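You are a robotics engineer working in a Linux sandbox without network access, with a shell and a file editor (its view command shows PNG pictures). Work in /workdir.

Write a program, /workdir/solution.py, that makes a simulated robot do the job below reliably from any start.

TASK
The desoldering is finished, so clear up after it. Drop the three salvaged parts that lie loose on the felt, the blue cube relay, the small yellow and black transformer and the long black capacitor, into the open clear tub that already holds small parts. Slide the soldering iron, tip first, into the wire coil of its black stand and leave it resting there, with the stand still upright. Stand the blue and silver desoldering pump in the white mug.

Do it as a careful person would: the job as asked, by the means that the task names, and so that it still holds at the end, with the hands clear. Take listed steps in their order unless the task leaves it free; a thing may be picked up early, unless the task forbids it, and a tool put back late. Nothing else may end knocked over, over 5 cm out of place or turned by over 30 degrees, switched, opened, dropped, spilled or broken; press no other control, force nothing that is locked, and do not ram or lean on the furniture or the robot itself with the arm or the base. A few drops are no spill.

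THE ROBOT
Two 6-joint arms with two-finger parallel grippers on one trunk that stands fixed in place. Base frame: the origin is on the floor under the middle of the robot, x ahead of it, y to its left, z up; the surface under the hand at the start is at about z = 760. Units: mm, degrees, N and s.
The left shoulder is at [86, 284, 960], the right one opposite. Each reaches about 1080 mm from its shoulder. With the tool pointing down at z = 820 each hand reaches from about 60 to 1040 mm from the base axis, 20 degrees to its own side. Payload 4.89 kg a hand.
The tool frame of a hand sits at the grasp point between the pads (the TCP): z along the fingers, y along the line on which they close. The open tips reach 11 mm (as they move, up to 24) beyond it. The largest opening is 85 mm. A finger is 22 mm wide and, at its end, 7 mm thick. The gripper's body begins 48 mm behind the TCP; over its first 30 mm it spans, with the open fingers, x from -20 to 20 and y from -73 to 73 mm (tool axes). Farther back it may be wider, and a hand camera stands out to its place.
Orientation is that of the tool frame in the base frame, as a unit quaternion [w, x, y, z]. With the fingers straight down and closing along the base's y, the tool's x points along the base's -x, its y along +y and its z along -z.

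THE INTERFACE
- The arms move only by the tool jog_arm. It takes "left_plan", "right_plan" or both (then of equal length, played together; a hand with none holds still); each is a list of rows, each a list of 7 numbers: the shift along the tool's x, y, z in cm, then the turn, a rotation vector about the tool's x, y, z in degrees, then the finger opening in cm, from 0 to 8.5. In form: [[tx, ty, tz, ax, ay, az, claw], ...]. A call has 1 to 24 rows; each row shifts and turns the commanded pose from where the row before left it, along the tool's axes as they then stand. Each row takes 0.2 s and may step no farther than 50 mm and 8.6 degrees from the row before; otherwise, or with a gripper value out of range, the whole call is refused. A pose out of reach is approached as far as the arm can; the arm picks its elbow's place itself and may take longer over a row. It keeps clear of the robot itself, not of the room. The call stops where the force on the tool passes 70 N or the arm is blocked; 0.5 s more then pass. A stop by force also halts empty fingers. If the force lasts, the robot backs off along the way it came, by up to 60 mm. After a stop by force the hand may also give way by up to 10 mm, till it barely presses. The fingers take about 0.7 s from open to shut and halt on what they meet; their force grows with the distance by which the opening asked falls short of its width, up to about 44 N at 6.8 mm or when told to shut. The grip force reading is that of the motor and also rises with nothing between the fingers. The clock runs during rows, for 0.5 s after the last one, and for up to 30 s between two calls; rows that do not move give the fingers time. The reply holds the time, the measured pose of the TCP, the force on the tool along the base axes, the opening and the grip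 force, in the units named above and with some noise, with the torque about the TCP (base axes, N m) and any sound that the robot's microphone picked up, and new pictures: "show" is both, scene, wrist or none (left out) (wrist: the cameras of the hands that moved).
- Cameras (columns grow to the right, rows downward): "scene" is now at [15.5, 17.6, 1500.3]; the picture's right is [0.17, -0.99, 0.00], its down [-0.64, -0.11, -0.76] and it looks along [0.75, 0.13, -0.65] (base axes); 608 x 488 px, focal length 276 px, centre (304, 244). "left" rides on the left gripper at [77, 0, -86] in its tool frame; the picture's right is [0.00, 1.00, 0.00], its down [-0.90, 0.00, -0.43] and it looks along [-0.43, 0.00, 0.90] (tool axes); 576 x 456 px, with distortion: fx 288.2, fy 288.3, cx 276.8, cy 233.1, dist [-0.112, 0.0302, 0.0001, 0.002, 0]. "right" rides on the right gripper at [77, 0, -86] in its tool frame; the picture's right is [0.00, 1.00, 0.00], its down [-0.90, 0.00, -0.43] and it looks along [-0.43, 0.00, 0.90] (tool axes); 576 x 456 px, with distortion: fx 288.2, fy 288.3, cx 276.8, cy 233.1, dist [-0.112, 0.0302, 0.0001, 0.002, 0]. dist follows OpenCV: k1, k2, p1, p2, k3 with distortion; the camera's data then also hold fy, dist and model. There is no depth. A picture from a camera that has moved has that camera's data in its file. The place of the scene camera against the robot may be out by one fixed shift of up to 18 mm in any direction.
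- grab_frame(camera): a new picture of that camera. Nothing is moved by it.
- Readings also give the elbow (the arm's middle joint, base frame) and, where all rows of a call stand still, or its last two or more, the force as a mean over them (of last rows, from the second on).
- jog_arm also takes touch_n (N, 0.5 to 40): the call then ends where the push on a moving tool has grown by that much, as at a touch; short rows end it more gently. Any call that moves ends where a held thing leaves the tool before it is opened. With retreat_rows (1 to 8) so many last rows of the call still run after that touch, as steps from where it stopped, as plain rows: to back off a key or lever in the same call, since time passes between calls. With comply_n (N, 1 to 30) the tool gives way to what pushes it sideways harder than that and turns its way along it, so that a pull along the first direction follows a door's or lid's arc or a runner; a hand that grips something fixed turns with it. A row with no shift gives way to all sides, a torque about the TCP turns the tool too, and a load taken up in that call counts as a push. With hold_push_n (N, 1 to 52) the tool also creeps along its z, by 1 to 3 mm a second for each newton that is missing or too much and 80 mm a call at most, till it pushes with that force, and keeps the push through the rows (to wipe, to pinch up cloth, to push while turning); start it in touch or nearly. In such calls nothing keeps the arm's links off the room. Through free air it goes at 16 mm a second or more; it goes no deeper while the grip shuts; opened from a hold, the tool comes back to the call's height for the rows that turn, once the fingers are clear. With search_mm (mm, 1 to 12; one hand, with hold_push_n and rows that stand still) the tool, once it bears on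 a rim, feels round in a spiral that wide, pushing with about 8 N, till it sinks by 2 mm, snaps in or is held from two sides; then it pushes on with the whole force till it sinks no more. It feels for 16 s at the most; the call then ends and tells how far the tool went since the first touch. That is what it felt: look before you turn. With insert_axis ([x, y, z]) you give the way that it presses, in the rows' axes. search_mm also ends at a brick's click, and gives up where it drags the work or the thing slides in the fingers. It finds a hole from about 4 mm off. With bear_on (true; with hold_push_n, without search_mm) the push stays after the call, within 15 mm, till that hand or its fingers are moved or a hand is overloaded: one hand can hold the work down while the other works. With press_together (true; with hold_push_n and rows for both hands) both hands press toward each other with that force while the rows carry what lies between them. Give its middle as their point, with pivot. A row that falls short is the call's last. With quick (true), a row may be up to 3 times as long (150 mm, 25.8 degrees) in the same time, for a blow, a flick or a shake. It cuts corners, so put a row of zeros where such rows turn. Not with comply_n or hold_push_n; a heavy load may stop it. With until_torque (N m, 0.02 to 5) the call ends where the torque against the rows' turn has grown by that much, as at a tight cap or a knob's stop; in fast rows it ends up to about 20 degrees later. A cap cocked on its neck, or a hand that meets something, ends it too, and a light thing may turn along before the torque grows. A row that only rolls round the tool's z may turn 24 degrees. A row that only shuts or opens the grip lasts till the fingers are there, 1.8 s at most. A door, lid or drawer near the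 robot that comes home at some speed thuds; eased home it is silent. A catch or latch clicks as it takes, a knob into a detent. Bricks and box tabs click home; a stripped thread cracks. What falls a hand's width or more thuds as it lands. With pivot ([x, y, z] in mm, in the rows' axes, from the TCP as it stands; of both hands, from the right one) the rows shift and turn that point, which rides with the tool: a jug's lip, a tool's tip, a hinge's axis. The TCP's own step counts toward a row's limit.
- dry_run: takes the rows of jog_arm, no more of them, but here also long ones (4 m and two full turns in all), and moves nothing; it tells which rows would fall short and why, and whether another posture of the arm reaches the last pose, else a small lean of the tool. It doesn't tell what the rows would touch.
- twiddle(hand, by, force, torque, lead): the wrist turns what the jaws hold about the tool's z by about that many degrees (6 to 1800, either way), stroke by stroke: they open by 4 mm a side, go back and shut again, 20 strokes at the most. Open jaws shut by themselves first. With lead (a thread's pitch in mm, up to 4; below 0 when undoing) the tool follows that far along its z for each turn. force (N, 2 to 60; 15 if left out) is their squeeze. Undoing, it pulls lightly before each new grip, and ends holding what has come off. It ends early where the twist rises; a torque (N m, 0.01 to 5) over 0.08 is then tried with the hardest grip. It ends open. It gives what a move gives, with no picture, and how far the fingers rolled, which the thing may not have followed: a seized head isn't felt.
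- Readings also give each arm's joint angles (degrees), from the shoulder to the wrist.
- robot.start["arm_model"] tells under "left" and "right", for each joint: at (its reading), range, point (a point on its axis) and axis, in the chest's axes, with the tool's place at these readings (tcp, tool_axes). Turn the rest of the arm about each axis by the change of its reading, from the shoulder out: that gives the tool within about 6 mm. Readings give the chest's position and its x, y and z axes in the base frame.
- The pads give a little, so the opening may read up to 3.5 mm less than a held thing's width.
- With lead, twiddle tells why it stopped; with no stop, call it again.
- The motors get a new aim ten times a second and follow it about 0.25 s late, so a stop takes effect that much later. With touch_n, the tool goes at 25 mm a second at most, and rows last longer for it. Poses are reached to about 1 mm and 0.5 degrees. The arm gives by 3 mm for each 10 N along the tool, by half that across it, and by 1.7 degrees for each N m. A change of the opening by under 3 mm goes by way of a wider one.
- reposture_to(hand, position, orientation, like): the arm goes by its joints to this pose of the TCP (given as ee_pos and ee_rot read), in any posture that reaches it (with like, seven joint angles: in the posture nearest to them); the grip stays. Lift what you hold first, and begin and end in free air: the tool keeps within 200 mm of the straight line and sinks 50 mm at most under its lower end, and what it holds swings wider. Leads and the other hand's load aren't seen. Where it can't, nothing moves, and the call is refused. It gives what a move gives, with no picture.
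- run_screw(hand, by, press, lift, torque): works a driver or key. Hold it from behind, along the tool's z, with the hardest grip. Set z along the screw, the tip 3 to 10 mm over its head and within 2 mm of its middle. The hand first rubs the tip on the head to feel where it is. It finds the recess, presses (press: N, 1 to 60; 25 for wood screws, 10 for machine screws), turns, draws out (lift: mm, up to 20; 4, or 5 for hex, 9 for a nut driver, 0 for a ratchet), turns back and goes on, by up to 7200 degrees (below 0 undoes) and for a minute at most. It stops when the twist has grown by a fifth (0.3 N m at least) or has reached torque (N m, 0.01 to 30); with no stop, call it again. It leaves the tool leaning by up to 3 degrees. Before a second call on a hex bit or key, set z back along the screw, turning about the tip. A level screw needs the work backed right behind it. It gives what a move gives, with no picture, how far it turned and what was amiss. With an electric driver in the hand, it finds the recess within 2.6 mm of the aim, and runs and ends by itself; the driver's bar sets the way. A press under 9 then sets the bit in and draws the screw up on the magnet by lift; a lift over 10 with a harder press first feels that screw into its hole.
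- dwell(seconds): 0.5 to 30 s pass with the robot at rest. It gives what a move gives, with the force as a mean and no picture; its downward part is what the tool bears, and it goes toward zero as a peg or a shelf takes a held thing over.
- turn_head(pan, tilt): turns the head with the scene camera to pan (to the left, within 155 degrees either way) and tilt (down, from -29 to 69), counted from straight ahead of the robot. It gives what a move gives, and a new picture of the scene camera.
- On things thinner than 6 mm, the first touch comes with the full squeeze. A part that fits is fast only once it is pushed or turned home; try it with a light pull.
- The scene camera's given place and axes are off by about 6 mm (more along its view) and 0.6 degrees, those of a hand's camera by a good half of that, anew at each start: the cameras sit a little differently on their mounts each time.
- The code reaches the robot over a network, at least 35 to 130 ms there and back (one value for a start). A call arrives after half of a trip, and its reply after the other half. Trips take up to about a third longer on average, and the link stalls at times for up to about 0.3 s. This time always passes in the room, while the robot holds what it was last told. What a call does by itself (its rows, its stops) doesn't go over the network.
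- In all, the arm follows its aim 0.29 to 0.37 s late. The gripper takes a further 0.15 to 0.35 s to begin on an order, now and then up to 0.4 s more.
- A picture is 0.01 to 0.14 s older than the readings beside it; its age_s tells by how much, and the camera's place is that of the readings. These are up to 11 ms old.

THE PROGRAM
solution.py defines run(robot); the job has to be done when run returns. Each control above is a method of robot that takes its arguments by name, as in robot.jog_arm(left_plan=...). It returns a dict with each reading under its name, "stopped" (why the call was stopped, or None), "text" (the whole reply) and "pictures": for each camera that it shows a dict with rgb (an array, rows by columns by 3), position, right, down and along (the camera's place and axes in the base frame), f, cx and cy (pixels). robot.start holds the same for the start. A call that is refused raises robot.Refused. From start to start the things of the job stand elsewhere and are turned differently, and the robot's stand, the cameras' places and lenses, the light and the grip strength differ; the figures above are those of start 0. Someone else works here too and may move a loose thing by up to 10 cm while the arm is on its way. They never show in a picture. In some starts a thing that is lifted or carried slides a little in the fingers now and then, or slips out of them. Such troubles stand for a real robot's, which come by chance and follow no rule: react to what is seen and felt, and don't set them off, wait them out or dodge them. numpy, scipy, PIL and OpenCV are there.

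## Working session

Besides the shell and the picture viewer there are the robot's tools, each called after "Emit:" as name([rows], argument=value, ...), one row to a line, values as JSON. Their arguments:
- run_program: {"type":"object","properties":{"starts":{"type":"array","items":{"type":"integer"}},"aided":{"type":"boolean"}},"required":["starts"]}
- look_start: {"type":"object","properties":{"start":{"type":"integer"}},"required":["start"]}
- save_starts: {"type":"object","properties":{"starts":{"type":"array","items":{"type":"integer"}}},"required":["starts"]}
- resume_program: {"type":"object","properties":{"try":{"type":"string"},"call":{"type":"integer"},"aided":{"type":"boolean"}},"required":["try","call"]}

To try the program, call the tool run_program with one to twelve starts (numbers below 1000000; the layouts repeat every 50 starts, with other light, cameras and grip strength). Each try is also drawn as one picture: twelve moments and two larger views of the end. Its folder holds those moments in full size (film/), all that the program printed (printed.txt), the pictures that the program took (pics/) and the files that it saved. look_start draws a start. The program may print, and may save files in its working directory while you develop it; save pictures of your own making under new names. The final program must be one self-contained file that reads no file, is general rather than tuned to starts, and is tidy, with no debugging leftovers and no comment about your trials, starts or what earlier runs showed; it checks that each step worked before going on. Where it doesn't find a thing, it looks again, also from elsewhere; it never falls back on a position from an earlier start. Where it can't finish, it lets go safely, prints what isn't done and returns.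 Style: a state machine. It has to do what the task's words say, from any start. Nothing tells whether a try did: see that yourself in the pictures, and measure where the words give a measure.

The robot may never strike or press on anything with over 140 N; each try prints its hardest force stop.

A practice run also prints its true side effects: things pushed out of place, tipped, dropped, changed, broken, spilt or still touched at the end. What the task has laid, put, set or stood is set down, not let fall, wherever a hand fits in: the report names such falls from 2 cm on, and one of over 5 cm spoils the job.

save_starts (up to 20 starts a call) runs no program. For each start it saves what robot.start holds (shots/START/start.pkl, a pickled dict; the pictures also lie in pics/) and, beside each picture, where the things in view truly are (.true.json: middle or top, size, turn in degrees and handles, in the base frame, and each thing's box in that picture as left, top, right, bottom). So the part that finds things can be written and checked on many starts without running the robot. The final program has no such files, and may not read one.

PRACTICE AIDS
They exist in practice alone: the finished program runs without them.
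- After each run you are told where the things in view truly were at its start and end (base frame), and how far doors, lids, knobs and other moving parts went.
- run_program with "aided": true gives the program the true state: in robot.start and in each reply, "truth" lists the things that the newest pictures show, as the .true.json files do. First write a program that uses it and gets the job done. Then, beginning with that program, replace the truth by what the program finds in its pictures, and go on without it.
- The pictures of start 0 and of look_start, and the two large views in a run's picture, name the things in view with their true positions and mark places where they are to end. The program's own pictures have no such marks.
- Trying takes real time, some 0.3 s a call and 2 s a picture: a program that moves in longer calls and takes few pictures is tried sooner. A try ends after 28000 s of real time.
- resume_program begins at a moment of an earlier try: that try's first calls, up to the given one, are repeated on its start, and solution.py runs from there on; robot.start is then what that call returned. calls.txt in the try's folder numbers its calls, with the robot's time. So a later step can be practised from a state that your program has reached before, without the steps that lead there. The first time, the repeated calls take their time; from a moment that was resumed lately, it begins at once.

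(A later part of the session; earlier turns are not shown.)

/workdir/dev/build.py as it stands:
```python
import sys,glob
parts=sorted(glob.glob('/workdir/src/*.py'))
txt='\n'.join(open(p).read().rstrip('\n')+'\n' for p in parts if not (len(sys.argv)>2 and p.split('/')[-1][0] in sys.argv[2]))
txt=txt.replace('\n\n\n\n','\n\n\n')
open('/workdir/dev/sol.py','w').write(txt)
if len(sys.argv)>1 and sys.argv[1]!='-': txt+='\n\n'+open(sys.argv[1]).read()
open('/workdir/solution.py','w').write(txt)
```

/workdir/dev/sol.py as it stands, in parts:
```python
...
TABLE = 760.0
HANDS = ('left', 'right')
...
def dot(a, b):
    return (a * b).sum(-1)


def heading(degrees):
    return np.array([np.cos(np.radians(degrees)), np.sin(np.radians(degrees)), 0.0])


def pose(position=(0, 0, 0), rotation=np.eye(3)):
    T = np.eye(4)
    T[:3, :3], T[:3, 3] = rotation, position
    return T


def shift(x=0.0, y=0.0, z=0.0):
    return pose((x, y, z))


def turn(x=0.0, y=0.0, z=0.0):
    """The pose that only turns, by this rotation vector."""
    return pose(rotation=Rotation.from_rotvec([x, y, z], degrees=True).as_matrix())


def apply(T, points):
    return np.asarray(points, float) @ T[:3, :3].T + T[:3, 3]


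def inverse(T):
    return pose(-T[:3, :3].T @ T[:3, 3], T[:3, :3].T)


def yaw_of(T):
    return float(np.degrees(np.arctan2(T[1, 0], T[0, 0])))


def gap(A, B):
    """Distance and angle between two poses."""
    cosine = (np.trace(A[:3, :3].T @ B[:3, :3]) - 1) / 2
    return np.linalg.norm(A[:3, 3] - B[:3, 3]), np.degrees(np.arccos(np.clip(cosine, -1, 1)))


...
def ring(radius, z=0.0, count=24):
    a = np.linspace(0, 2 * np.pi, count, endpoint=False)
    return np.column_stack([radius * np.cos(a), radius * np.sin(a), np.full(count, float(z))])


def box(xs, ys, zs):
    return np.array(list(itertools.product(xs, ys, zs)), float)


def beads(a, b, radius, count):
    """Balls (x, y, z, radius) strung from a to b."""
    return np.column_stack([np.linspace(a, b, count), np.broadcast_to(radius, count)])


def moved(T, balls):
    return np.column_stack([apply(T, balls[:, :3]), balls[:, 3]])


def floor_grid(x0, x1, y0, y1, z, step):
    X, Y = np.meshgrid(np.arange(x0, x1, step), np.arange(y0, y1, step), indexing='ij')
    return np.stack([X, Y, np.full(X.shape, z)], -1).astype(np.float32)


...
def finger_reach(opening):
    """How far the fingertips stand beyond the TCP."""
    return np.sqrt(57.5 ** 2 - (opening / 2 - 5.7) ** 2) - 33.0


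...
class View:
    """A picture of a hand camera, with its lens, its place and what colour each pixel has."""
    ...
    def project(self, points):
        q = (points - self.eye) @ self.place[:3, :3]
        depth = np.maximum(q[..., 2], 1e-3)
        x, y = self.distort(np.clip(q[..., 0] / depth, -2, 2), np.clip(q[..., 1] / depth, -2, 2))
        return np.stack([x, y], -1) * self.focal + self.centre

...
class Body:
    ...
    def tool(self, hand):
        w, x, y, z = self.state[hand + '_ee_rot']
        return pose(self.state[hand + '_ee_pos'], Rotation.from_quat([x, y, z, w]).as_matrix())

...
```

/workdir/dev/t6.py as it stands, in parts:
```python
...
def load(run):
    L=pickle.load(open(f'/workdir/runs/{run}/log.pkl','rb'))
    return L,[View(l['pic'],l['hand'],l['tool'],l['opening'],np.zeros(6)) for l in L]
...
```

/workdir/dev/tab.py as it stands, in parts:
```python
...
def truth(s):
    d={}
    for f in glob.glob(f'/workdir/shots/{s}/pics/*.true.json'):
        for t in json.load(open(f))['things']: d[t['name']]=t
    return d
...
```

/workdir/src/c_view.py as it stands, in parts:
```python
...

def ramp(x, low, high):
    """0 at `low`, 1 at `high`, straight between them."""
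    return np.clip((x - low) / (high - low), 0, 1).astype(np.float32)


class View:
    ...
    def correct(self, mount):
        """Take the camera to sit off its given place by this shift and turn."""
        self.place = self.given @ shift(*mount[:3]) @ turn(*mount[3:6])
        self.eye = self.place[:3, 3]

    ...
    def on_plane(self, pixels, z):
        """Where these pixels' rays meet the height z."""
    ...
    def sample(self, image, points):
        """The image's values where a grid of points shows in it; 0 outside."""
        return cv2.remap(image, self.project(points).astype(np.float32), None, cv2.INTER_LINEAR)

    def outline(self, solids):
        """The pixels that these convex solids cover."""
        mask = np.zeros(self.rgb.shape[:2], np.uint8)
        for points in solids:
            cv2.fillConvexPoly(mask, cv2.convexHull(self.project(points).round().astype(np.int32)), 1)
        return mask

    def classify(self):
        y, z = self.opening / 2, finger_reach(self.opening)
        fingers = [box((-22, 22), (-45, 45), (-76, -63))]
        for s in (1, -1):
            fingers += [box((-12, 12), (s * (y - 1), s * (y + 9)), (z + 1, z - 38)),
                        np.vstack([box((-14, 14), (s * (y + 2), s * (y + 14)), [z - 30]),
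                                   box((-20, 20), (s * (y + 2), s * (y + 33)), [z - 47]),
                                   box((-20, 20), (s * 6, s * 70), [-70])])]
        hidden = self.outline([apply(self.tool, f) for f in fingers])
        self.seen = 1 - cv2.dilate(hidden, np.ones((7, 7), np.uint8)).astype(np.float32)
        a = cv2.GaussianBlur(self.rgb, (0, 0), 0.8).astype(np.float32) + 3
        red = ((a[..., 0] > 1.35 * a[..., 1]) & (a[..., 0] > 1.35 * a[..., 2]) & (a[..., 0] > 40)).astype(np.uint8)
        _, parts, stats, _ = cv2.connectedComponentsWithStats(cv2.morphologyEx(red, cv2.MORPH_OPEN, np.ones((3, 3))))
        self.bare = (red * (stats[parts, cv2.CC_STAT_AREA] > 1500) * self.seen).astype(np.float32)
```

View /workdir/view/a.png

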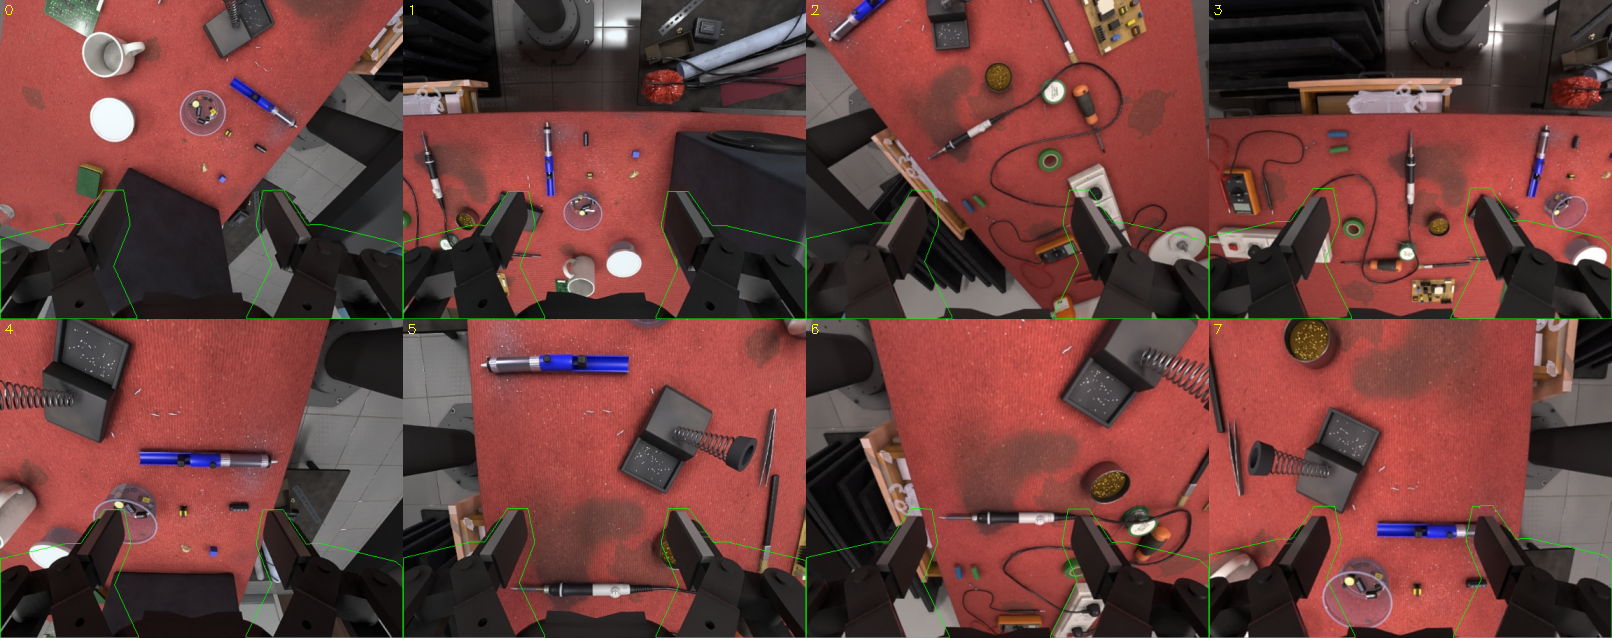

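View /workdir/view/b.png

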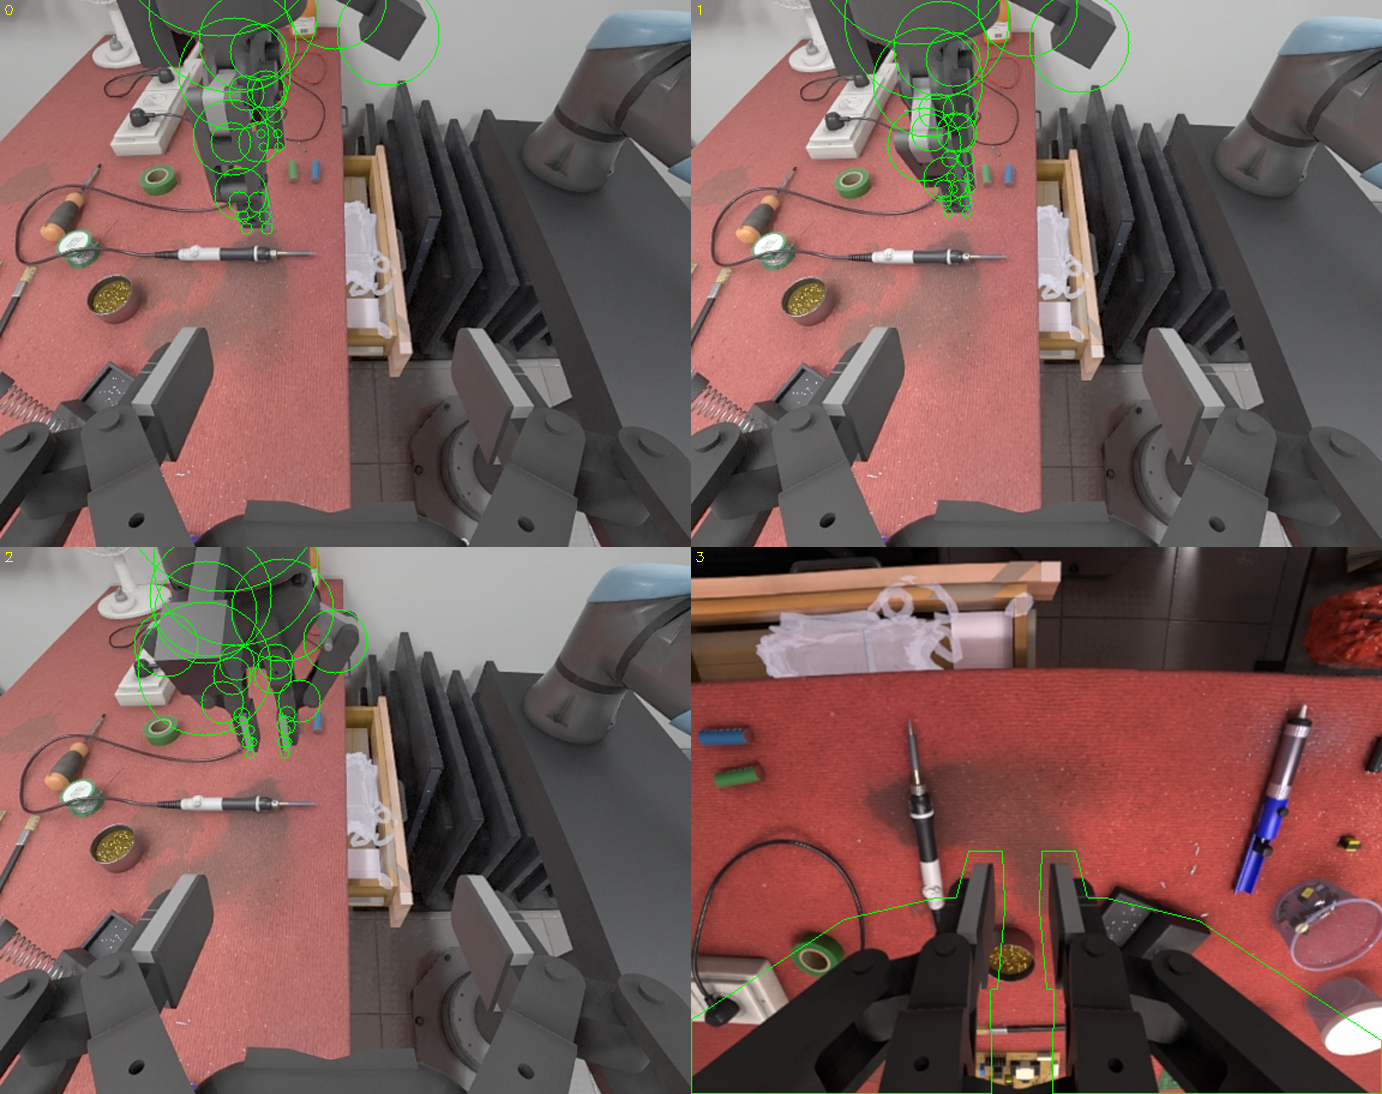

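```bash
cd /workdir/dev; cat > t7.py <<'E'
from sol import *
import pickle; from mont import mont; from tab import truth
def startview(s,h):
    d=pickle.load(open(f'/workdir/shots/{s}/start.pkl','rb'))
    w,x,y,z=d[h+'_ee_rot']
    return View(d['pictures'][h],h,pose(d[h+'_ee_pos'],Rotation.from_quat([x,y,z,w]).as_matrix()),85.,np.zeros(6))
if __name__=='__main__':
  for s in range(0,30):
    t=truth(s); v=startview(s,'right')
    f=np.median(v.rgb[v.bare>0],0)
    def col(P,fn=np.median):
        u=v.project(np.array(P,float)).round().astype(int)
        if not(3<u[0]<572 and 3<u[1]<450) or v.seen[u[1],u[0]]<1: return '      -      '
        return '%3d %3d %3d  '%tuple(np.median(v.rgb[u[1]-1:u[1]+2,u[0]-1:u[0]+2].reshape(-1,3),0))
    I=t['soldering iron']; d=heading(I['yaw']); St=t['soldering iron stand']; Ts=shift(*St['centre'][:2],760)@turn(z=St['yaw'])
    P=t['blue desoldering pump']; dp=heading(P['yaw'])
    print('%2d felt %3d %3d %3d'%(s,*f),'| stain',col(apply(Ts,[265,-48,0])),'white',col(I['centre']+d*40),'black',col(I['centre']-d*5),'stand',col(apply(Ts,[-40,-30,25])),'pblue',col(P['centre']+dp*15),'relay',col(t['blue relay']['centre']) if 'blue relay' in t else '')
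E
python3 t7.py
```

```text
 0 felt 179  78  73 | stain 111  64  60   white 255 245 243   black  88  83  85   stand  98  91  90   pblue  38  39 189   relay  45  31  70  
 1 felt 162  72  67 | stain 101  58  55   white       -       black       -       stand  81  76  76   pblue       -       relay       -      
 2 felt 149  67  64 | stain  84  51  50   white 176 170 175   black  41  40  44   stand 101  97  99   pblue  64  68 212   relay 148 158 252  
 3 felt 151  70  68 | stain  96  60  58   white 188 187 192   black  48  49  54   stand  98  98 100   pblue 111 117 255   relay  94 104 203  
 4 felt 132  61  59 | stain  89  55  53   white 147 146 151   black  27  26  29   stand       -       pblue  37  43 168   relay  64  78 162  
 5 felt 144  69  70 | stain  95  61  61   white 194 203 216   black  68  70  79   stand  82  85  94   pblue  77  85 228   relay 101 124 236  
 6 felt 139  67  66 | stain  95  61  60   white 186 192 199   black  53  55  61   stand  77  78  83   pblue  76  83 236   relay  91 100 223  
 7 felt 133  63  63 | stain  81  51  52   white 195 202 212   black  68  71  77   stand  80  82  89   pblue  92  99 228   relay  57  56 133  
 8 felt 128  58  55 | stain  86  50  49   white 156 149 153   black  29  25  28   stand  80  76  78   pblue  24  26 141   relay  58  37  77  
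 9 felt 151  68  65 | stain  78  47  47   white 216 213 218   black  65  64  68   stand  89  88  90   pblue  39  43 187   relay  90 102 197  
10 felt 151  69  65 | stain 106  63  59   white 220 213 215   black  72  69  75   stand       -       pblue  32  30 151   relay 105 114 201  
11 felt 141  63  60 | stain  86  52  50   white 176 171 175   black  40  39  43   stand  71  70  73   pblue  25  24 131   relay  30  23  65  
12 felt 159  76  70 | stain 108  67  62   white 230 234 231   black  74  76  78   stand 104 103 100   pblue  97 105 249   relay 
13 felt 168  80  76 | stain 106  66  63   white 194 195 197   black  43  43  47   stand  94  94 100   pblue 117 123 255   relay  44  37  94  
14 felt 144  68  68 | stain  95  59  58   white 170 173 183   black  37  39  45   stand  84  86  93   pblue  48  57 207   relay  80  83 172  
15 felt 140  67  67 | stain  86  55  56   white 180 189 201   black  47  48  55   stand  85  89  96   pblue  75  84 233   relay  42  45 116  
16 felt 129  58  54 | stain  82  49  46   white 168 167 168   black  50  49  53   stand  81  80  80   pblue  44  49 170   relay  94 102 174  
17 felt 155  71  71 | stain 101  61  62   white 166 164 176   black  28  26  31   stand  93  92 100   pblue  65  71 219   relay  96 102 189  
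18 felt 152  71  71 | stain 107  67  66   white 223 224 233   black  68  69  76   stand  91  91  95   pblue 142 147 255   relay  76 100 232  
19 felt 141  65  64 | stain 101  63  62   white 196 193 201   black  43  34  40   stand  75  73  77   pblue  90  98 244   relay  76  96 212  
20 felt 149  67  63 | stain       -       white       -       black  55  54  57   stand  70  67  68   pblue  79  84 236   relay  70  88 187  
21 felt 137  62  60 | stain  81  50  49   white 172 175 178   black  41  43  46   stand  80  79  80   pblue  33  36 183   relay 118  87 145  
22 felt 163  72  67 | stain 106  61  57   white 197 189 188   black  44  40  44   stand  90  85  86   pblue  53  55 196   relay  89 109 227  
23 felt 148  69  65 | stain 100  62  58   white 208 208 208   black  59  58  62   stand  90  91  92   pblue  31  35 176   relay  54  62 139  
24 felt 143  64  65 | stain  37  37  43   white 173 170 183   black  38  37  44   stand  79  77  85   pblue  39  43 183   relay 103 118 214  
25 felt 169  80  76 | stain 194 190 192   white 193 194 197   black  42  40  45   stand  96  97 101   pblue  53  60 216   relay 127 147 250  
26 felt 138  61  57 | stain  95  57  53   white 185 181 179   black  40  39  42   stand  73  70  70   pblue  29  30 146   relay  36  29  73  
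27 felt 188  90  87 | stain 135  83  80   white 238 237 242   black  76  76  81   stand 114 113 115   pblue  54  60 233   relay  42  32  94  
28 felt 160  75  71 | stain 107  66  63   white 225 226 229   black  59  59  64   stand  99  98 100   pblue  61  70 238   relay  54  51 120  
29 felt 134  62  61 | stain  96  60  59   white 186 187 195   black  46  46  52   stand  80  80  84   pblue  74  80 210   relay 116 130 219  
```

```bash
cd /workdir; python3 - <<'E'
s=open('src/c_view.py').read()
i=s.index('    def classify(self):')
s=s[:i]+'''    def unhidden(self):
        """1 where the hand's own fingers are not in the way."""
        y, z = self.opening / 2, finger_reach(self.opening)
        fingers = []
        for s in (1, -1):
            fingers += [box((-12, 12), (s * y, s * (y + 8)), (z, z - 38)),
                        np.vstack([box((-12, 12), (s * (y + 2), s * (y + 13)), [z - 35]),
                                   box((-18, 18), (s * (y + 2), s * (y + 31)), [z - 49]),
                                   box((-18, 18), (s * 6, s * 70), [-70])])]
        hidden = cv2.dilate(self.outline([apply(self.tool, f) for f in fingers]), np.ones((7, 7), np.uint8))
        hidden[int(0.89 * len(hidden)):] = 1
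        return 1 - hidden.astype(np.float32)

    def classify(self):
        """Grade each pixel for each colour, with the felt as the reference for light and cast."""
        self.seen = self.unhidden()
        rgb = cv2.GaussianBlur(self.rgb.astype(np.float32), (0, 0), 0.6) + 1
        red = (rgb[..., 0] > 1.7 * rgb[..., 1:].max(-1)) & (rgb[..., 0] > 50)
        if red.sum() > 2000:
            rgb *= FELT / np.median(rgb[red], 0)
        r, g, b = np.moveaxis(rgb, -1, 0)
        redness = (r - (g + b) / 2) / (r + (g + b) / 2 + 6)
        amber = (g - b) / (g + 20)
        blue = ramp((b - np.maximum(r, g)) / (b + 20), 0.1, 0.3)
        yellow = ramp(amber, 0.12, 0.3) * ramp(g / r, 0.55, 0.7) * ramp(g / r, 1.2, 1.05)
        plain = (1 - ramp(redness, 0.1, 0.24)) * (1 - blue) * (1 - yellow)
        felt = ramp(redness, 0.08, 0.18) * ramp(amber, 0.3, 0.15) * ramp(amber, -0.3, -0.15)
        self.colours = dict(felt=felt, blue=blue, yellow=yellow, grey=plain, white=plain * ramp(g, 85, 125),
                            black=plain * ramp(g, 115, 85), coal=plain * ramp(g, 150, 120),
                            amber=np.maximum(yellow, plain * ramp(g, 115, 85)), any=1 - felt)
        self.light = np.log(b + 10)
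        bare = cv2.morphologyEx((felt > 0.5).astype(np.uint8), cv2.MORPH_CLOSE, np.ones((2, 2), np.uint8))
        _, parts, stats, _ = cv2.connectedComponentsWithStats(cv2.erode(bare, np.ones((3, 3), np.uint8)))
        self.bare = ((parts > 0) & (stats[parts, cv2.CC_STAT_AREA] > 400)) * self.seen


def felt_matches(views, step=1.25, half=16, reach=12):
    """Rows (view, pixel, other view, pixel) of spots of felt that show in two views."""
    grid = floor_grid(380, 1020, -520, 520, TABLE, step)
    layers = []
    for view in views:
        shade = view.sample(np.log(view.rgb[..., :2].sum(-1, dtype=np.float32) + 20), grid)
        mask = (view.sample(cv2.morphologyEx(view.bare, cv2.MORPH_CLOSE, np.ones((7, 7))), grid) > 0.99)
        mask = mask.astype(np.float32)
        fine, coarse = (cv2.GaussianBlur(shade * mask, (0, 0), s) / (cv2.GaussianBlur(mask, (0, 0), s) + 1e-4)
                        for s in (1.2, 5.0))
        layers.append(((fine - coarse) * mask, cv2.blur(mask, (2 * half + 1,) * 2) > 0.98))
    wide, rows = half + reach, []
    lattice = np.zeros(grid.shape[:2], bool)
    lattice[wide:-wide:20, wide:-wide:20] = True
    for (i, (a, a_whole)), (j, (b, b_whole)) in itertools.combinations(enumerate(layers), 2):
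        spots = np.argwhere(lattice & a_whole & b_whole)
        for r, c in spots[::len(spots) // 90 + 1]:
            match = cv2.matchTemplate(b[r - wide:r + wide + 1, c - wide:c + wide + 1],
                                      a[r - half:r + half + 1, c - half:c + half + 1], cv2.TM_CCOEFF_NORMED)
            _, best, _, (x, y) = cv2.minMaxLoc(match)
            if best > 0.55 and 0 < min(x, y) and max(x, y) < 2 * reach:
                vertex = [(p - n) / (2 * (p - 2 * m + n) - 1e-9) for p, m, n in
                          (match[y - 1:y + 2, x], match[y, x - 1:x + 2])]
                offset = step * np.array([y - reach + vertex[0], x - reach + vertex[1], 0])
                rows.append((i, *views[i].project(grid[r, c]), j, *views[j].project(grid[r, c] + offset)))
    return np.array(rows).reshape(-1, 6)


def calibrate(views):
    """How each camera sits off its given place: so that all views agree on the felt's pattern."""
    rows = felt_matches(views)
    spread = np.array([3, 3, 4, 0.4, 0.4, 0.4] * 2 + [0.7])

    def misfit(x):
        ends = np.zeros((2, len(rows), 3))
        for k, view in enumerate(views):
            view.correct(x[:6] if view.hand == 'left' else x[6:12])
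            for side in (0, 1):
                mine = rows[:, 3 * side] == k
                ends[side, mine] = view.on_plane(rows[mine, 3 * side + 1:3 * side + 3], TABLE + x[12])
        error = (ends[0] - ends[1])[:, :2]
        return np.r_[(error / (1 + dot(error, error))[:, None] ** 0.4).ravel() / 1.5, x / spread]

    x = least_squares(misfit, np.zeros(13), x_scale=spread).x
    misfit(x)
    return dict(left=x[:6], right=x[6:12])
'''
s=s.replace('''def ramp(x''','''FELT = np.array([150.0, 69.0, 67.0], np.float32)


def ramp(x''')
open('src/c_view.py','w').write(s)
E
cat > src/d_things.py <<'E'

# ---------------------------------------------------------------- finding things

def climb(score, steps, rounds=5):
    """The offsets from zero that maximise a score, by ever finer trial steps along each axis."""
    x, steps = np.zeros(len(steps)), np.array(steps, float)
    best = score(x)
    for _ in range(rounds):
        for _ in range(6):
            before, start = best, x
            for move in np.diag(steps):
                for sign in (1, -1):
                    while (value := score(x + sign * move)) > best:
                        x, best, move = x + sign * move, value, move * 1.0
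                        if np.abs(x / steps).max() > 200:
                            break
                    if not np.array_equal(x * move, start * move):
                        break
            if best == before:
                break
            if (value := score(2 * x - start)) > best:
                x, best = 2 * x - start, value
        steps /= 2
    return x


def from_above(views, images, grid):
    """One map of the bench from these views' images, and where it is known."""
    total, weight = 0, 1e-9
    for view, image in zip(views, images):
        pixels = view.project(grid).astype(np.float32)
        sharpness = (300.0 / np.linalg.norm(grid - view.eye, axis=-1)) ** 2
        share = cv2.remap(view.seen, pixels, None, cv2.INTER_LINEAR) * sharpness
        total = total + cv2.remap(image, pixels, None, cv2.INTER_LINEAR) * np.atleast_3d(share)
        weight = weight + share
    return (total / weight[..., None]).astype(np.float32), weight > 0.01


def rod(*profile):
    """Pieces of a round thing along x, from rows (from, to, radius there, radius here, colour)."""
    return [(np.vstack([ring(r0, a, 16), ring(r1, b, 16)])[:, [2, 0, 1]], colour) for a, b, r0, r1, colour in profile]


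class Solid:
    """A thing's shape as convex pieces of known colour, to be laid over the pictures."""

    def __init__(self, name, pieces, balls, rest, level, anchor, symmetry=360, plan=None):
        self.name, self.pieces, self.balls = name, pieces, np.array(balls, float)
        self.rest, self.level, self.anchor, self.symmetry = rest, level, anchor, symmetry
        self.corners = np.vstack([p for p, _ in pieces])
        self.middle = (self.corners.min(0) + self.corners.max(0)) / 2
        self.length = np.ptp(self.corners, axis=0).max()
        self.probes = self.footprint(pieces[:plan])

    def footprint(self, pieces):
        """For each colour, points that have it when the thing lies on the felt and is seen from above."""
        labels = np.zeros((600, 600), np.uint8)
        names = ['felt'] + sorted({colour for _, colour in pieces})
        for points, colour in pieces:
            cv2.fillConvexPoly(labels, cv2.convexHull((points[:, :2] + 300).round().astype(np.int32)),
                               names.index(colour))
        away = ndimage.distance_transform_edt(labels == 0)
        areas = [(away > 5) & (away < 9)] + [labels == k for k in range(1, len(names))]
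        spots = [np.argwhere(area)[:, ::-1] - 300.0 for area in areas]
        return {name: s[np.random.default_rng(0).permutation(len(s))[:48]] for name, s in zip(names, spots)}

    def candidates(self, views, area):
        """The likeliest poses on the felt inside an area (x0, x1, y0, y1), best first."""
        step, names = 2.0, list(self.probes)
        pad = self.length + 12
        grid = floor_grid(area[0] - pad, area[1] + pad, area[2] - pad, area[3] + pad, TABLE + self.level, step)
        maps, known = from_above(views, [np.dstack([v.colours[n] for n in names]) for v in views], grid)
        maps[~known] = 0.45
        colour, point = self.anchor
        stride, edge = (1 if self.length < 50 else 2), int(pad / step)
        seeds = np.zeros(known.shape, bool)
        seeds[edge:-edge:stride, edge:-edge:stride] = True
        seeds = np.argwhere(seeds & known & (maps[..., names.index(colour)] > 0.3))
        found = []
        for yaw in np.arange(0, self.symmetry, min(15.0, 900 / self.length)):
            spin, score = turn(z=yaw)[:2, :2], 1.0
            for k, name in enumerate(names):
                offsets = np.round((self.probes[name] - point) @ spin.T / step).astype(int)
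                share = maps[seeds[:, :1] + offsets[:, 0], seeds[:, 1:] + offsets[:, 1], k].mean(1)
                score = score * (share + 0.05) ** (2 if name == 'felt' and self.length < 50 else 1)
            found += [(score[i], yaw, *grid[tuple(seeds[i])][:2]) for i in np.argsort(-score)[:150]]
        chosen = []
        for score, yaw, x, y in sorted(found, reverse=True):
            T = shift(x, y, TABLE + self.rest) @ turn(z=yaw) @ shift(-point[0], -point[1])
            if len(chosen) == 4 or score < 0.4 * max(found)[0]:
                break
            if all(self.apart(T, other) for other in chosen):
                chosen.append(T)
        return chosen

    def apart(self, A, B):
        distance = np.linalg.norm(apply(A, self.middle) - apply(B, self.middle))
        return distance > max(20, self.length / 3) or (self.symmetry == 360 and gap(A, B)[1] > 45)

    def overlay(self, view, T):
        """A function that paints the pieces at a pose near T, and the colour grades under that canvas."""
        pixels = view.project(apply(T, self.corners))
        size = np.array(view.seen.shape[::-1])
        low = np.clip(pixels.min(0) - 30, 0, size - 2).astype(int)
        high = np.clip(pixels.max(0) + 30, low + 2, size).astype(int)
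        zoom = int(np.clip(np.sqrt(150000 / np.prod(high - low)), 1, 4))

        def cut(image):
            return cv2.resize(image[low[1]:high[1], low[0]:high[0]], None, fx=zoom, fy=zoom)

        names = sorted({colour for _, colour in self.pieces})
        splits = np.cumsum([len(p) for p, _ in self.pieces])[:-1]
        centres = np.array([p.mean(0) for p, _ in self.pieces])
        seen = cut(view.seen)

        def paint(T):
            canvas = np.zeros(seen.shape, np.uint8)
            corners = ((view.project(apply(T, self.corners)) - low + 0.5) * zoom - 0.5) * 16
            corners = np.split(corners.round().astype(np.int32), splits)
            for k in np.argsort(-np.linalg.norm(apply(T, centres) - view.eye, axis=1)):
                cv2.fillConvexPoly(canvas, cv2.convexHull(corners[k]), 1 + names.index(self.pieces[k][1]), shift=4)
            return canvas

        return paint, seen, [cut(view.colours[n]) for n in ['felt'] + names], zoom

    def fit(self, views, T, place=None, steps=None, stiffness=0.0):
        """The pose near T that covers the thing best; `place` turns offsets into poses."""
        if place is None:
            def place(x):
                return shift(x[0], x[1]) @ T @ shift(*self.middle) @ turn(z=x[2]) @ shift(*-self.middle)
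            steps = (2, 2, 300 / self.length)
        layers = []
        for view in views:
            paint, seen, grades, zoom = self.overlay(view, T)
            layers.append((paint, [(2 * grade - 1) * seen / zoom ** 2 for grade in grades[1:]]))

        def score(x):
            total, U = -np.sum(stiffness * x * x), place(x)
            for paint, gains in layers:
                canvas = paint(U)
                for k, gain in enumerate(gains):
                    mask = cv2.compare(canvas, k + 1, cv2.CMP_EQ)
                    total += cv2.mean(gain, mask)[0] * cv2.countNonZero(mask)
            return total

        return place(climb(score, steps))

    def quality(self, views, T, alone=True):
        """From 0 to 1: how well the worst of the colours agrees, and whether felt lies around."""
        hits, areas = 0, 0
        for view in views:
            paint, seen, grades, zoom = self.overlay(view, T)
            canvas = paint(T)
            away = cv2.distanceTransform((canvas == 0).astype(np.uint8), cv2.DIST_L2, 3) / zoom
            masks = [(away > 2) & (away < 6)] + [canvas == k for k in range(1, len(grades))]
            hits = hits + np.array([(grade * seen)[mask].sum() for grade, mask in zip(grades, masks)]) / zoom ** 2
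            areas = areas + np.array([seen[mask].sum() for mask in masks]) / zoom ** 2
        shares = hits / (areas + 5)
        return float(shares[1:].min() * (shares[0] if alone else 1))

    def showing(self, views, T, count=3):
        """The views that show a thing at T best."""
        def worth(view):
            points = apply(T, self.corners)
            share = view.sample(view.seen, points[None]).mean()
            return share ** 3 / np.linalg.norm(points.mean(0) - view.eye) if share > 0.35 else 0
        return sorted((v for v in views if worth(v)), key=worth, reverse=True)[:count]

    def find(self, views, area, allowed=lambda T: True):
        """The best (quality, pose) in the area."""
        results = [(0.0, None)]
        for T in filter(allowed, self.candidates(views, area)):
            best = self.showing(views, T)
            if best:
                T = self.fit(best, T)
                results.append((self.quality(best, T), T))
        return max(results, key=lambda r: r[0])


class Vessel:
    """An open round vessel, known by its light rim and by the colour inside it."""

    def __init__(self, name, radius, height, lip, inside, balls):
        self.name, self.radius, self.height, self.lip, self.inside = name, radius, height, lip, inside
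        self.balls, self.middle = np.array(balls, float), np.array([0, 0, height / 2])

    def find(self, views, area, allowed=lambda T: True):
        """The best (quality, pose) in the area."""
        step = 1.0 if area[1] - area[0] < 300 else 2.0
        edge = int(self.radius / step) + 8
        pad = edge * step
        grid = floor_grid(area[0] - pad, area[1] + pad, area[2] - pad, area[3] + pad, TABLE + self.height, step)
        angles = np.linspace(0, 2 * np.pi, 48, endpoint=False)
        total, count = 0, 0
        for view in views:
            pixels = view.project(grid).astype(np.float32)
            light, seen, inside = (cv2.remap(image, pixels, None, cv2.INTER_LINEAR)
                                   for image in (view.light, view.seen, view.colours[self.inside]))
            for angle in angles:
                def at(image, radius):
                    r, c = (edge + int(round(radius * f(angle) / step)) for f in (np.cos, np.sin))
                    return image[r:len(image) - 2 * edge + r, c:image.shape[1] - 2 * edge + c]
                sides = np.maximum(at(light, self.radius - self.lip) + 0.05 * (self.inside == 'felt'),
                                   at(light, self.radius + self.lip) + 0.1) - 0.1
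                visible = at(seen, self.radius + self.lip) * at(seen, self.radius - self.lip)
                ridge = ramp(at(light, self.radius) - sides, 0.05, 0.4)
                total = total + visible * ridge * (0.3 + 0.7 * at(inside, self.radius - self.lip - 2))
                count = count + visible
        score = cv2.GaussianBlur(total / (count + 12), (0, 0), 0.7)
        r, c = np.unravel_index(np.argmax(score), score.shape)
        return float(score[r, c]), shift(*grid[r + edge, c + edge, :2], TABLE)


def wall(radii, heights, size, count):
    """Balls that stand for the wall of a round vessel."""
    return np.vstack([np.column_stack([ring(r, z, count), np.full(count, size)]) for r, z in zip(radii, heights)])


RELAY = Solid('relay', [(box((-7.8, 7.8), (-7.6, 7.6), (0, 15)), 'blue')], [(0, 0, 7, 10)],
              rest=0, level=11, anchor=('blue', (0, 0)), symmetry=90)
TRANSFORMER = Solid('transformer', [(box((-8, 8), (-3.5, 3.5), (1, 14)), 'amber'),
                                    (box((-6, 6), (3.5, 6.5), (3, 12)), 'yellow'),
                                    (box((-6, 6), (-6.5, -3.5), (3, 12)), 'yellow')], [(0, 0, 7, 10)],
                    rest=0, level=10, anchor=('amber', (0, 0)), symmetry=180)
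CAPACITOR = Solid('capacitor', rod((-17, 17, 6.4, 6.4, 'coal')), beads((-11, 0, 0), (11, 0, 0), 7, 3),
                  rest=6.4, level=7, anchor=('coal', (0, 0)), symmetry=180)
IRON = Solid('iron', rod((0, 12, 0.7, 2, 'grey'), (12, 59, 4, 3.7, 'grey'), (59, 68, 7, 7, 'grey'),
                         (68, 86, 8.5, 10, 'black'), (86, 90, 11.3, 11.3, 'white'), (90, 104, 11, 9, 'black'),
                         (104, 142.5, 9, 9.4, 'black'), (142.5, 185, 9.6, 9.6, 'white'),
                         (185, 206.5, 9.6, 7.7, 'white'), (206.5, 244, 6.3, 4, 'black')),
             np.vstack([beads((4, 0, 0), (56, 0, 0), 5, 6), beads((72, 0, 0), (236, 0, 0), 11, 12)]),
             rest=11.3, level=13, anchor=('white', (172, 0)))
PUMP = Solid('pump', rod((0, 10, 1.7, 2.7, 'grey'), (10, 87, 9.6, 10, 'grey'), (87, 132, 10.5, 10.5, 'blue'),
                         (132, 156, 10, 10, 'any'), (156, 207, 10, 10, 'blue')),
             np.vstack([[(4, 0, 0, 4)], beads((20, 0, 0), (198, 0, 0), 11, 14)]),
             rest=10.5, level=12, anchor=('blue', (118, 0)))
# The coil's frame in the stand's: the origin in the mouth, x out of it along the coil.
COIL = shift(-12.5, 54.4, 107.5) @ turn(z=90) @ turn(y=-52)
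STAND = Solid('stand', [(box((0, 67.5), (-39, 39), (0, 14)), 'coal'),
                        (np.vstack([box((-67.5, 4), (-39, 39), [0]), box([2], (-38.3, 38.3), [35]),
                                    box([-66.5], (-38.3, 38.3), [18])]), 'coal')]
              + [(apply(COIL, p), colour) for p, colour in rod((-16, 0, 15.5, 17.5, 'black'))],
              [(x, y, 8, 26) for x in (-46, 0, 46) for y in (-18, 18)]
              + list(moved(COIL, beads((-75, 0, 0), (-8, 0, 0), np.linspace(10, 19, 5), 5))),
              rest=0, level=18, anchor=('coal', (0, 0)), plan=2)
TUB = Vessel('tub', 47.5, 55, 4.0, 'felt', wall((47, 44, 41), (52, 36, 20), 4, 36))
MUG = Vessel('mug', 37.0, 95, 4.5, 'grey', wall((36,) * 4, (90, 68, 46, 24), 6, 20))
PARTS = (RELAY, TRANSFORMER, CAPACITOR)
BENCH = (380, 1020, -480, 520)
E
python3 dev/build.py; cd dev; cat > t8.py <<'E'
from sol import *
import pickle,time,sys; from mont import mont; from tab import truth; from t6 import load
NAMES={'relay':'blue relay','transformer':'small yellow transformer','capacitor':'long black capacitor','iron':'soldering iron','pump':'blue desoldering pump','stand':'soldering iron stand','tub':'clear parts tub','mug':'mug'}
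def err(m,T,t):
    t=t.get(NAMES[m.name])
    if t is None or T is None: return None
    c=np.array(t['centre']); y=t['yaw']
    if m is MUG: c=c-19*heading(y)
    if m is STAND: c=c-13.5*heading(y+90)
    if m is CAPACITOR: y+=90
    mid={'iron':(123,0,0),'pump':(104,0,0)}.get(m.name,(0,0,0))
    sym=getattr(m,'symmetry',1e-6)
    return np.round([*(apply(T,mid)-c)[:2],(yaw_of(T)-y+sym/2)%sym-sym/2],1)
ALL=(RELAY,TRANSFORMER,CAPACITOR,IRON,PUMP,STAND,TUB,MUG)
if __name__=='__main__':
  for s in (0,1,6):
    L,V=load(f'004_start{s}'); V=V[:10]; t0=time.time()
    m=calibrate(V); print(s,{k:np.round(v,2) for k,v in m.items()},time.time()-t0)
    for M in ALL:
        t0=time.time(); q,T=M.find(V,BENCH); print('  ',M.name,round(q,2),err(M,T,truth(s)),round(time.time()-t0,1))
E
python3 t8.py
```

```text
0 {'left': array([ 1.14,  1.38,  3.45, -0.48, -0.2 , -0.3 ]), 'right': array([ 1.96, -1.24,  9.89, -0.11, -0.28, -0.05])} 17.34402632713318
   relay 0.73 [-1.   0.4 12.4] 2.6
   transformer 0.51 [-0.8 -1.5  0. ] 4.4
   capacitor 0.87 [  20.9 -640.8  -81.6] 3.9
   iron 0.77 [2.1 2.8 0.5] 5.0
   pump 0.82 [ 0.1 -1.5 -0.4] 2.5
   stand 0.8 [ 0.2 -0.8  0.1] 4.9
   tub 0.22 [-2.  2.  0.] 0.9
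   mug 0.51 [-3.7 -1.2  0. ] 1.2
1 {'left': array([ 0.67,  3.05, -0.99, -0.2 , -0.04, -0.08]), 'right': array([-1.9 , -0.84,  0.42, -0.07, -0.17, -0.13])} 13.713184118270874
   relay 0.86 [1.5 0.9 6.8] 1.4
   transformer 0.67 [ 0.8 -0.8 -8. ] 5.3
   capacitor 0.56 [-409.1  293.9  -83.5] 3.7
   iron 0.57 [ 2.1 -0.6 -0.2] 5.3
   pump 0.81 [ 3.  -0.2 -0.3] 2.1
   stand 0.86 [1.  2.9 0.3] 5.6
   tub 0.21 [-1.  1. -0.] 1.6
   mug 0.62 [ 0.9 -1.7 -0. ] 1.6
6 {'left': array([ 0.15, -0.13,  3.66, -0.54,  0.07, -0.26]), 'right': array([ 2.15, -3.77, -3.84, -0.22,  0.11, -0.24])} 14.81631088256836
   relay 0.73 [-0.8 -1.2 26. ] 1.9
   transformer 0.54 [-1.  -1.4 -3.5] 3.1
   capacitor 0.87 [  19.1 -642.6  -81.6] 3.0
   iron 0.81 [-0.2  2.3  0.3] 3.9
   pump 0.8 [-0.5 -1.8 -0.5] 2.0
   stand 0.79 [-0.  -0.2 -1.5] 4.4
   tub 0.17 [-2. -1. -0.] 1.3
   mug 0.36 [-2.5 -3.5  0. ] 1.4
```

```bash
cd /workdir/dev; cat > t9.py <<'E'
from sol import *
import pickle,time,sys; from t6 import load
np.set_printoptions(precision=2,suppress=True,linewidth=160)
L,V=load('004_start0'); V=V[:10]
P=[p for p in pickle.load(open('/workdir/runs/003_start0/pics.pkl','rb')) if p['h']=='right']
V+=[View(p['pic'],'right',pose(*p['pose']),85.,np.zeros(6)) for p in P]
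for v in V: print(v.hand,v.tool[:3,3],(inverse(v.tool)@v.given)[:3,3])
import os
if not os.path.exists('rows.npy'):
    calibrate(V[:10]); np.save('rows.npy',felt_matches(V))
rows=np.load('rows.npy'); print(len(rows))
f0=V[0].focal.copy(); c0=V[0].centre.copy(); l0=V[0].lens.copy()
def run(sig,usetool=False,sub=None):
    sig=np.array(sig,float); R=rows if sub is None else rows[np.isin(rows[:,0],sub)&np.isin(rows[:,3],sub)]
    G=[v.given.copy() for v in V]
    if usetool:
        for h in HANDS:
            M=[inverse(v.tool)@v.given for v in V if v.hand==h]; Mm=pose(np.mean([m[:3,3] for m in M],0),Rotation.from_matrix([m[:3,:3] for m in M]).mean().as_matrix())
            for v in V:
                if v.hand==h: v.given=v.tool@Mm
    def f(u,raw=False):
        x=u*sig
        ends=np.zeros((2,len(R),3))
        for k,v in enumerate(V):
            y=x[:10] if v.hand=='left' else x[10:20]
            v.correct(y[:6]); v.focal=f0*(1+y[6]/100); v.centre=c0+y[7:9]; v.lens=l0+[y[9],0,0,0,0]
            for s in (0,1):
                m=R[:,3*s]==k; ends[s,m]=v.on_plane(R[m,3*s+1:3*s+3],TABLE+x[20])
        e=(ends[0]-ends[1])[:,:2]
        if raw: return e
        return np.r_[(e/(1+dot(e,e))[:,None]**.4).ravel()/.5,u]
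    u=least_squares(f,np.zeros(21)).x; e=f(u,True); x=u*sig
    print('L',x[:10],'\nR',x[10:20],'z',round(x[20],2),'med',np.median(np.abs(e)).round(3))
    if sub is None: print([tuple(np.median(np.r_[e[R[:,0]==k],-e[R[:,3]==k]],0).round(1).tolist()) for k in range(len(V))])
    for v,g in zip(V,G): v.given=g
a=[3,3,4,.4,.4,.4]
run((a+[0]*4)*2+[3]); run((a+[0]*4)*2+[3],True); run((a+[1,3,3,.02])*2+[3]); run((a+[1,3,3,.02])*2+[3],True)
run((a+[0]*4)*2+[3],sub=range(10)); run((a+[1,0,0,0])*2+[3],sub=range(10))
E
python3 t9.py
```

```text
left [ 433.8  355.  1067.3] [ 77.43  -0.86 -84.56]
right [ 556.9  -62.1 1095.8] [ 76.8    0.97 -86.7 ]
left [ 740.3  201.1 1183.4] [ 76.91   0.91 -84.78]
left [ 480.1  251.5 1183.4] [ 77.41  -0.9  -84.78]
right [ 738.2 -200.4 1184. ] [ 77.56  -0.5  -86.62]
right [ 481.2 -250.2 1186.7] [ 76.84   0.59 -86.56]
left [600.5  59.3 959.9] [ 77.3    0.89 -85.21]
left [639.4 -39.2 960.4] [ 75.85  -0.61 -84.5 ]
right [597.5 -58.9 960.2] [ 77.39   0.1  -86.49]
right [641.5  40.5 961.5] [ 75.97  -0.13 -86.42]
right [ 664.1 -232.6  898.6] [ 76.84   0.81 -86.61]
right [ 611.1 -232.2  818.3] [ 76.94   0.82 -87.01]
right [ 723.5 -230.7  817.9] [ 76.7    0.82 -86.44]
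right [791.  -12.9 952.5] [ 76.47   0.6  -86.42]
right [631.3 119.6 888.5] [ 76.74   0.52 -86.36]
right [620.4 248.2 841.7] [ 76.8    0.41 -86.82]
right [761.9   5.  956.8] [ 76.13   0.15 -86.45]
right [ 710.5 -111.5  863.7] [ 77.33  -0.43 -85.3 ]
right [ 711.7 -111.4  873. ] [ 77.29  -0.12 -85.64]
right [ 715.1 -106.6  876.3] [ 77.74  -0.22 -85.86]
right [835.1 -74.7 897.1] [ 77.     0.58 -85.86]
8470
L [ 0.66  4.21  1.02 -0.35 -0.18 -0.29  0.   -0.    0.    0.  ] 
R [ 1.71  0.64  6.23 -0.04 -0.26 -0.01  0.    0.    0.    0.  ] z 0.76 med 0.383
[(-0.1, -0.3), (-0.0, -0.0), (-0.1, -0.2), (0.1, -0.3), (-0.1, 0.4), (0.1, -0.0), (-0.7, -0.6), (-0.9, -2.4), (-0.0, 0.2), (0.1, 0.3), (-0.3, -0.0), (-0.3, -0.0), (-0.1, -0.3), (0.2, 0.2), (0.2, 0.2), (0.2, 0.6), (0.1, 0.2), (0.2, 0.4), (0.2, 0.1), (0.2, -0.2), (0.2, -0.3)]
L [ 0.66  3.96  1.21 -0.31 -0.18 -0.2   0.    0.    0.   -0.  ] 
R [ 0.8   0.48  6.4  -0.08 -0.23  0.06  0.    0.    0.    0.  ] z 0.25 med 0.358
[(0.1, 0.1), (-0.1, 0.2), (0.0, -0.1), (0.1, -0.2), (0.2, -0.1), (-0.6, -0.7), (-0.5, 0.3), (-0.1, 0.2), (-0.1, -0.2), (0.4, -0.2), (-0.0, 0.6), (0.0, -0.0), (-0.3, 0.1), (0.2, 0.2), (0.1, -0.4), (-0.1, 0.4), (-0.0, 0.0), (-0.2, 0.0), (0.1, -0.2), (-0.4, 0.4), (0.3, 0.1)]
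L [ 2.34  0.17 -2.59 -0.28 -0.35 -0.29  0.77 -0.09 -2.48  0.  ] 
R [ 1.33  0.65  5.67  0.04 -0.33 -0.01  0.23 -0.66 -0.47 -0.  ] z 0.67 med 0.346
[(-0.6, -0.2), (0.1, 0.1), (-0.2, -0.2), (0.4, -0.1), (-0.0, 0.2), (0.1, -0.0), (-1.4, -2.4), (-0.2, -0.5), (-0.1, 0.2), (0.1, 0.4), (-0.3, -0.0), (-0.5, -0.1), (-0.3, -0.3), (0.1, 0.3), (0.1, -0.1), (0.1, 0.5), (0.2, 0.2), (0.3, 0.4), (0.2, 0.1), (0.1, -0.1), (0.1, -0.3)]
L [ 0.43  4.04  0.09 -0.29 -0.29 -0.19  0.24 -0.73 -0.03  0.  ] 
R [ 0.64  0.26  7.05  0.02 -0.31  0.05 -0.21 -0.6  -0.74  0.  ] z 0.22 med 0.331
[(0.1, -0.1), (0.0, 0.4), (-0.0, -0.1), (0.1, -0.1), (0.1, -0.0), (-0.4, -0.3), (-0.4, 0.2), (-0.2, 0.2), (-0.0, -0.3), (0.3, -0.3), (-0.0, 0.5), (0.0, -0.2), (-0.4, -0.2), (0.1, 0.1), (0.1, -0.5), (-0.1, 0.3), (0.0, 0.0), (-0.2, -0.0), (0.1, -0.3), (-0.4, 0.5), (0.3, 0.1)]
L [ 1.19  1.38  3.62 -0.47 -0.21 -0.3   0.    0.    0.    0.  ] 
R [ 1.97 -1.35 10.09 -0.11 -0.29 -0.06  0.    0.    0.    0.  ] z -2.75 med 0.367
L [ 1.25  1.45  3.24 -0.46 -0.22 -0.3   0.06 -0.   -0.    0.  ] 
R [ 1.66 -1.14  7.97 -0.1  -0.25 -0.05  0.47  0.    0.    0.  ] z -2.74 med 0.345
```

```bash
cd /workdir/dev; cat > t9.py <<'E'
from sol import *
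import pickle,time,sys,os; from t6 import load
np.set_printoptions(precision=2,suppress=True,linewidth=160)
def run(V,R,alpha,zs=3,base=0,brot=0):
    sig=np.array(([3,3,4,.4,.4,.4]+[base]*3+[brot]*3)*2+[zs],float)
    G=[v.given.copy() for v in V]
    for h in HANDS:
        M=[inverse(v.tool)@v.given for v in V if v.hand==h]; Mm=pose(np.mean([m[:3,3] for m in M],0),Rotation.from_matrix([m[:3,:3] for m in M]).mean().as_matrix())
        for v in V:
            if v.hand==h:
                A=v.tool@Mm; D=inverse(A)@v.given
                v.given=A@pose(alpha*D[:3,3],Rotation.from_rotvec(alpha*Rotation.from_matrix(D[:3,:3]).as_rotvec()).as_matrix())
    H=[v.given.copy() for v in V]
    def f(u,raw=False):
        x=u*sig; ends=np.zeros((2,len(R),3))
        for k,v in enumerate(V):
            y=x[:12] if v.hand=='left' else x[12:24]
            v.given=shift(*y[6:9])@shift(650,0,900)@turn(*y[9:12])@shift(-650,0,-900)@H[k]
            v.correct(y[:6])
            for s in (0,1):
                m=R[:,3*s]==k; ends[s,m]=v.on_plane(R[m,3*s+1:3*s+3],TABLE+x[24])
        e=(ends[0]-ends[1])[:,:2]
        if raw: return e
        return np.r_[(e/(1+dot(e,e)/4)[:,None]**.4).ravel()/.5,u]
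    r=least_squares(f,np.zeros(25),max_nfev=15); u=r.x; e=f(u,True); x=u*sig
    n=12 if base else 6
    print(alpha,'L',x[:n],'R',x[12:12+n],'z',round(x[24],2),'med',np.median(np.abs(e)).round(3),round(r.cost))
    for v,g in zip(V,G): v.given=g
for s in (0,1,6):
    L,V=load(f'004_start{s}'); V=V[:10]
    if not os.path.exists(f'rows{s}.npy'): calibrate(V); np.save(f'rows{s}.npy',felt_matches(V))
    R=np.load(f'rows{s}.npy'); print(s,len(R))
    for a in (1,0,-1): run(V,R,a)
    run(V,R,0,base=1.5,brot=.15); run(V,R,1,base=1.5,brot=.15)
E
python3 t9.py
```

```text
0 2684
1 L [ 1.15  1.43  3.66 -0.46 -0.21 -0.3 ] R [ 1.96 -1.27 10.09 -0.1  -0.28 -0.05] z -2.74 med 0.372 3721
0 L [ 0.71  4.28  0.23 -0.31 -0.19 -0.2 ] R [ 1.17  0.66  5.51 -0.1  -0.25  0.03] z 1.23 med 0.28 3589
-1 L [ 0.4   7.22 -3.08 -0.15 -0.19 -0.09] R [ 0.29  2.78  0.7  -0.08 -0.2   0.13] z 5.21 med 0.582 7136
0 L [ 0.92  6.39 -3.68 -0.22 -0.24 -0.15 -0.09  0.67 -1.37  0.04  0.03  0.07] R [ 1.14  1.55  3.71 -0.06 -0.22 -0.02  0.09 -0.67  0.58  0.04  0.12 -0.07] z 3.19 med 0.256 3211
1 L [ 0.79  1.43  3.71 -0.45 -0.18 -0.19  0.48  0.67  2.46 -0.14  0.09  0.04] R [ 1.72  1.12  5.6  -0.01 -0.23 -0.04 -0.48 -0.67 -2.23 -0.08  0.   -0.04] z -0.93 med 0.185 2419
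1 2726
1 L [ 0.77  3.06 -0.99 -0.21 -0.05 -0.09] R [-1.91 -0.84  0.39 -0.08 -0.17 -0.13] z 0.78 med 0.343 3981
0 L [ 0.19  1.92  0.51 -0.26  0.02 -0.16] R [-1.61 -1.57  1.98 -0.1  -0.17 -0.17] z -0.03 med 0.336 3791
-1 L [-0.4   0.97  1.69 -0.31  0.1  -0.22] R [-1.1  -2.29  3.38 -0.12 -0.2  -0.21] z -0.55 med 0.633 6819
0 L [ 0.29  1.88  0.56 -0.27  0.02 -0.22  0.07 -0.36 -0.99  0.04  0.04 -0.11] R [-1.76 -2.61  4.17 -0.12 -0.19 -0.06 -0.07  0.36  1.19 -0.    0.04  0.11] z -0.82 med 0.288 3440
1 L [ 0.51  0.44  4.14 -0.31  0.01 -0.17 -0.38 -0.81  1.76 -0.05  0.01 -0.01] R [-1.55 -1.71  2.31 -0.11 -0.2  -0.2   0.38  0.81 -1.33 -0.05 -0.    0.01] z -1.74 med 0.19 2766
6 2590
1 L [ 0.09 -0.18  3.86 -0.54  0.08 -0.27] R [ 2.24 -3.84 -3.78 -0.22  0.1  -0.25] z -2.63 med 0.381 3907
0 L [ 0.61  1.66  0.69 -0.51  0.04 -0.27] R [ 1.95 -2.18 -7.1  -0.2   0.15 -0.25] z 0.1 med 0.338 3531
-1 L [ 1.1   3.49 -2.44 -0.49  0.01 -0.28] R [  1.65  -0.5  -10.43  -0.18   0.21  -0.26] z 2.79 med 0.508 5359
0 L [ 0.89  2.22 -0.7  -0.5   0.02 -0.32 -0.12  0.3  -0.17 -0.02  0.1  -0.04] R [ 1.8  -1.51 -8.42 -0.17  0.18 -0.25  0.12 -0.3  -0.1  -0.01  0.08  0.04] z 1.05 med 0.289 3284
1 L [ 0.82  2.59 -1.51 -0.41 -0.01 -0.32  0.04  0.72 -1.79  0.12 -0.04 -0.08] R [ 1.96 -2.91 -5.56 -0.18  0.13 -0.19 -0.04 -0.72  1.74  0.08 -0.05  0.08] z 0.2 med 0.257 3104
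```

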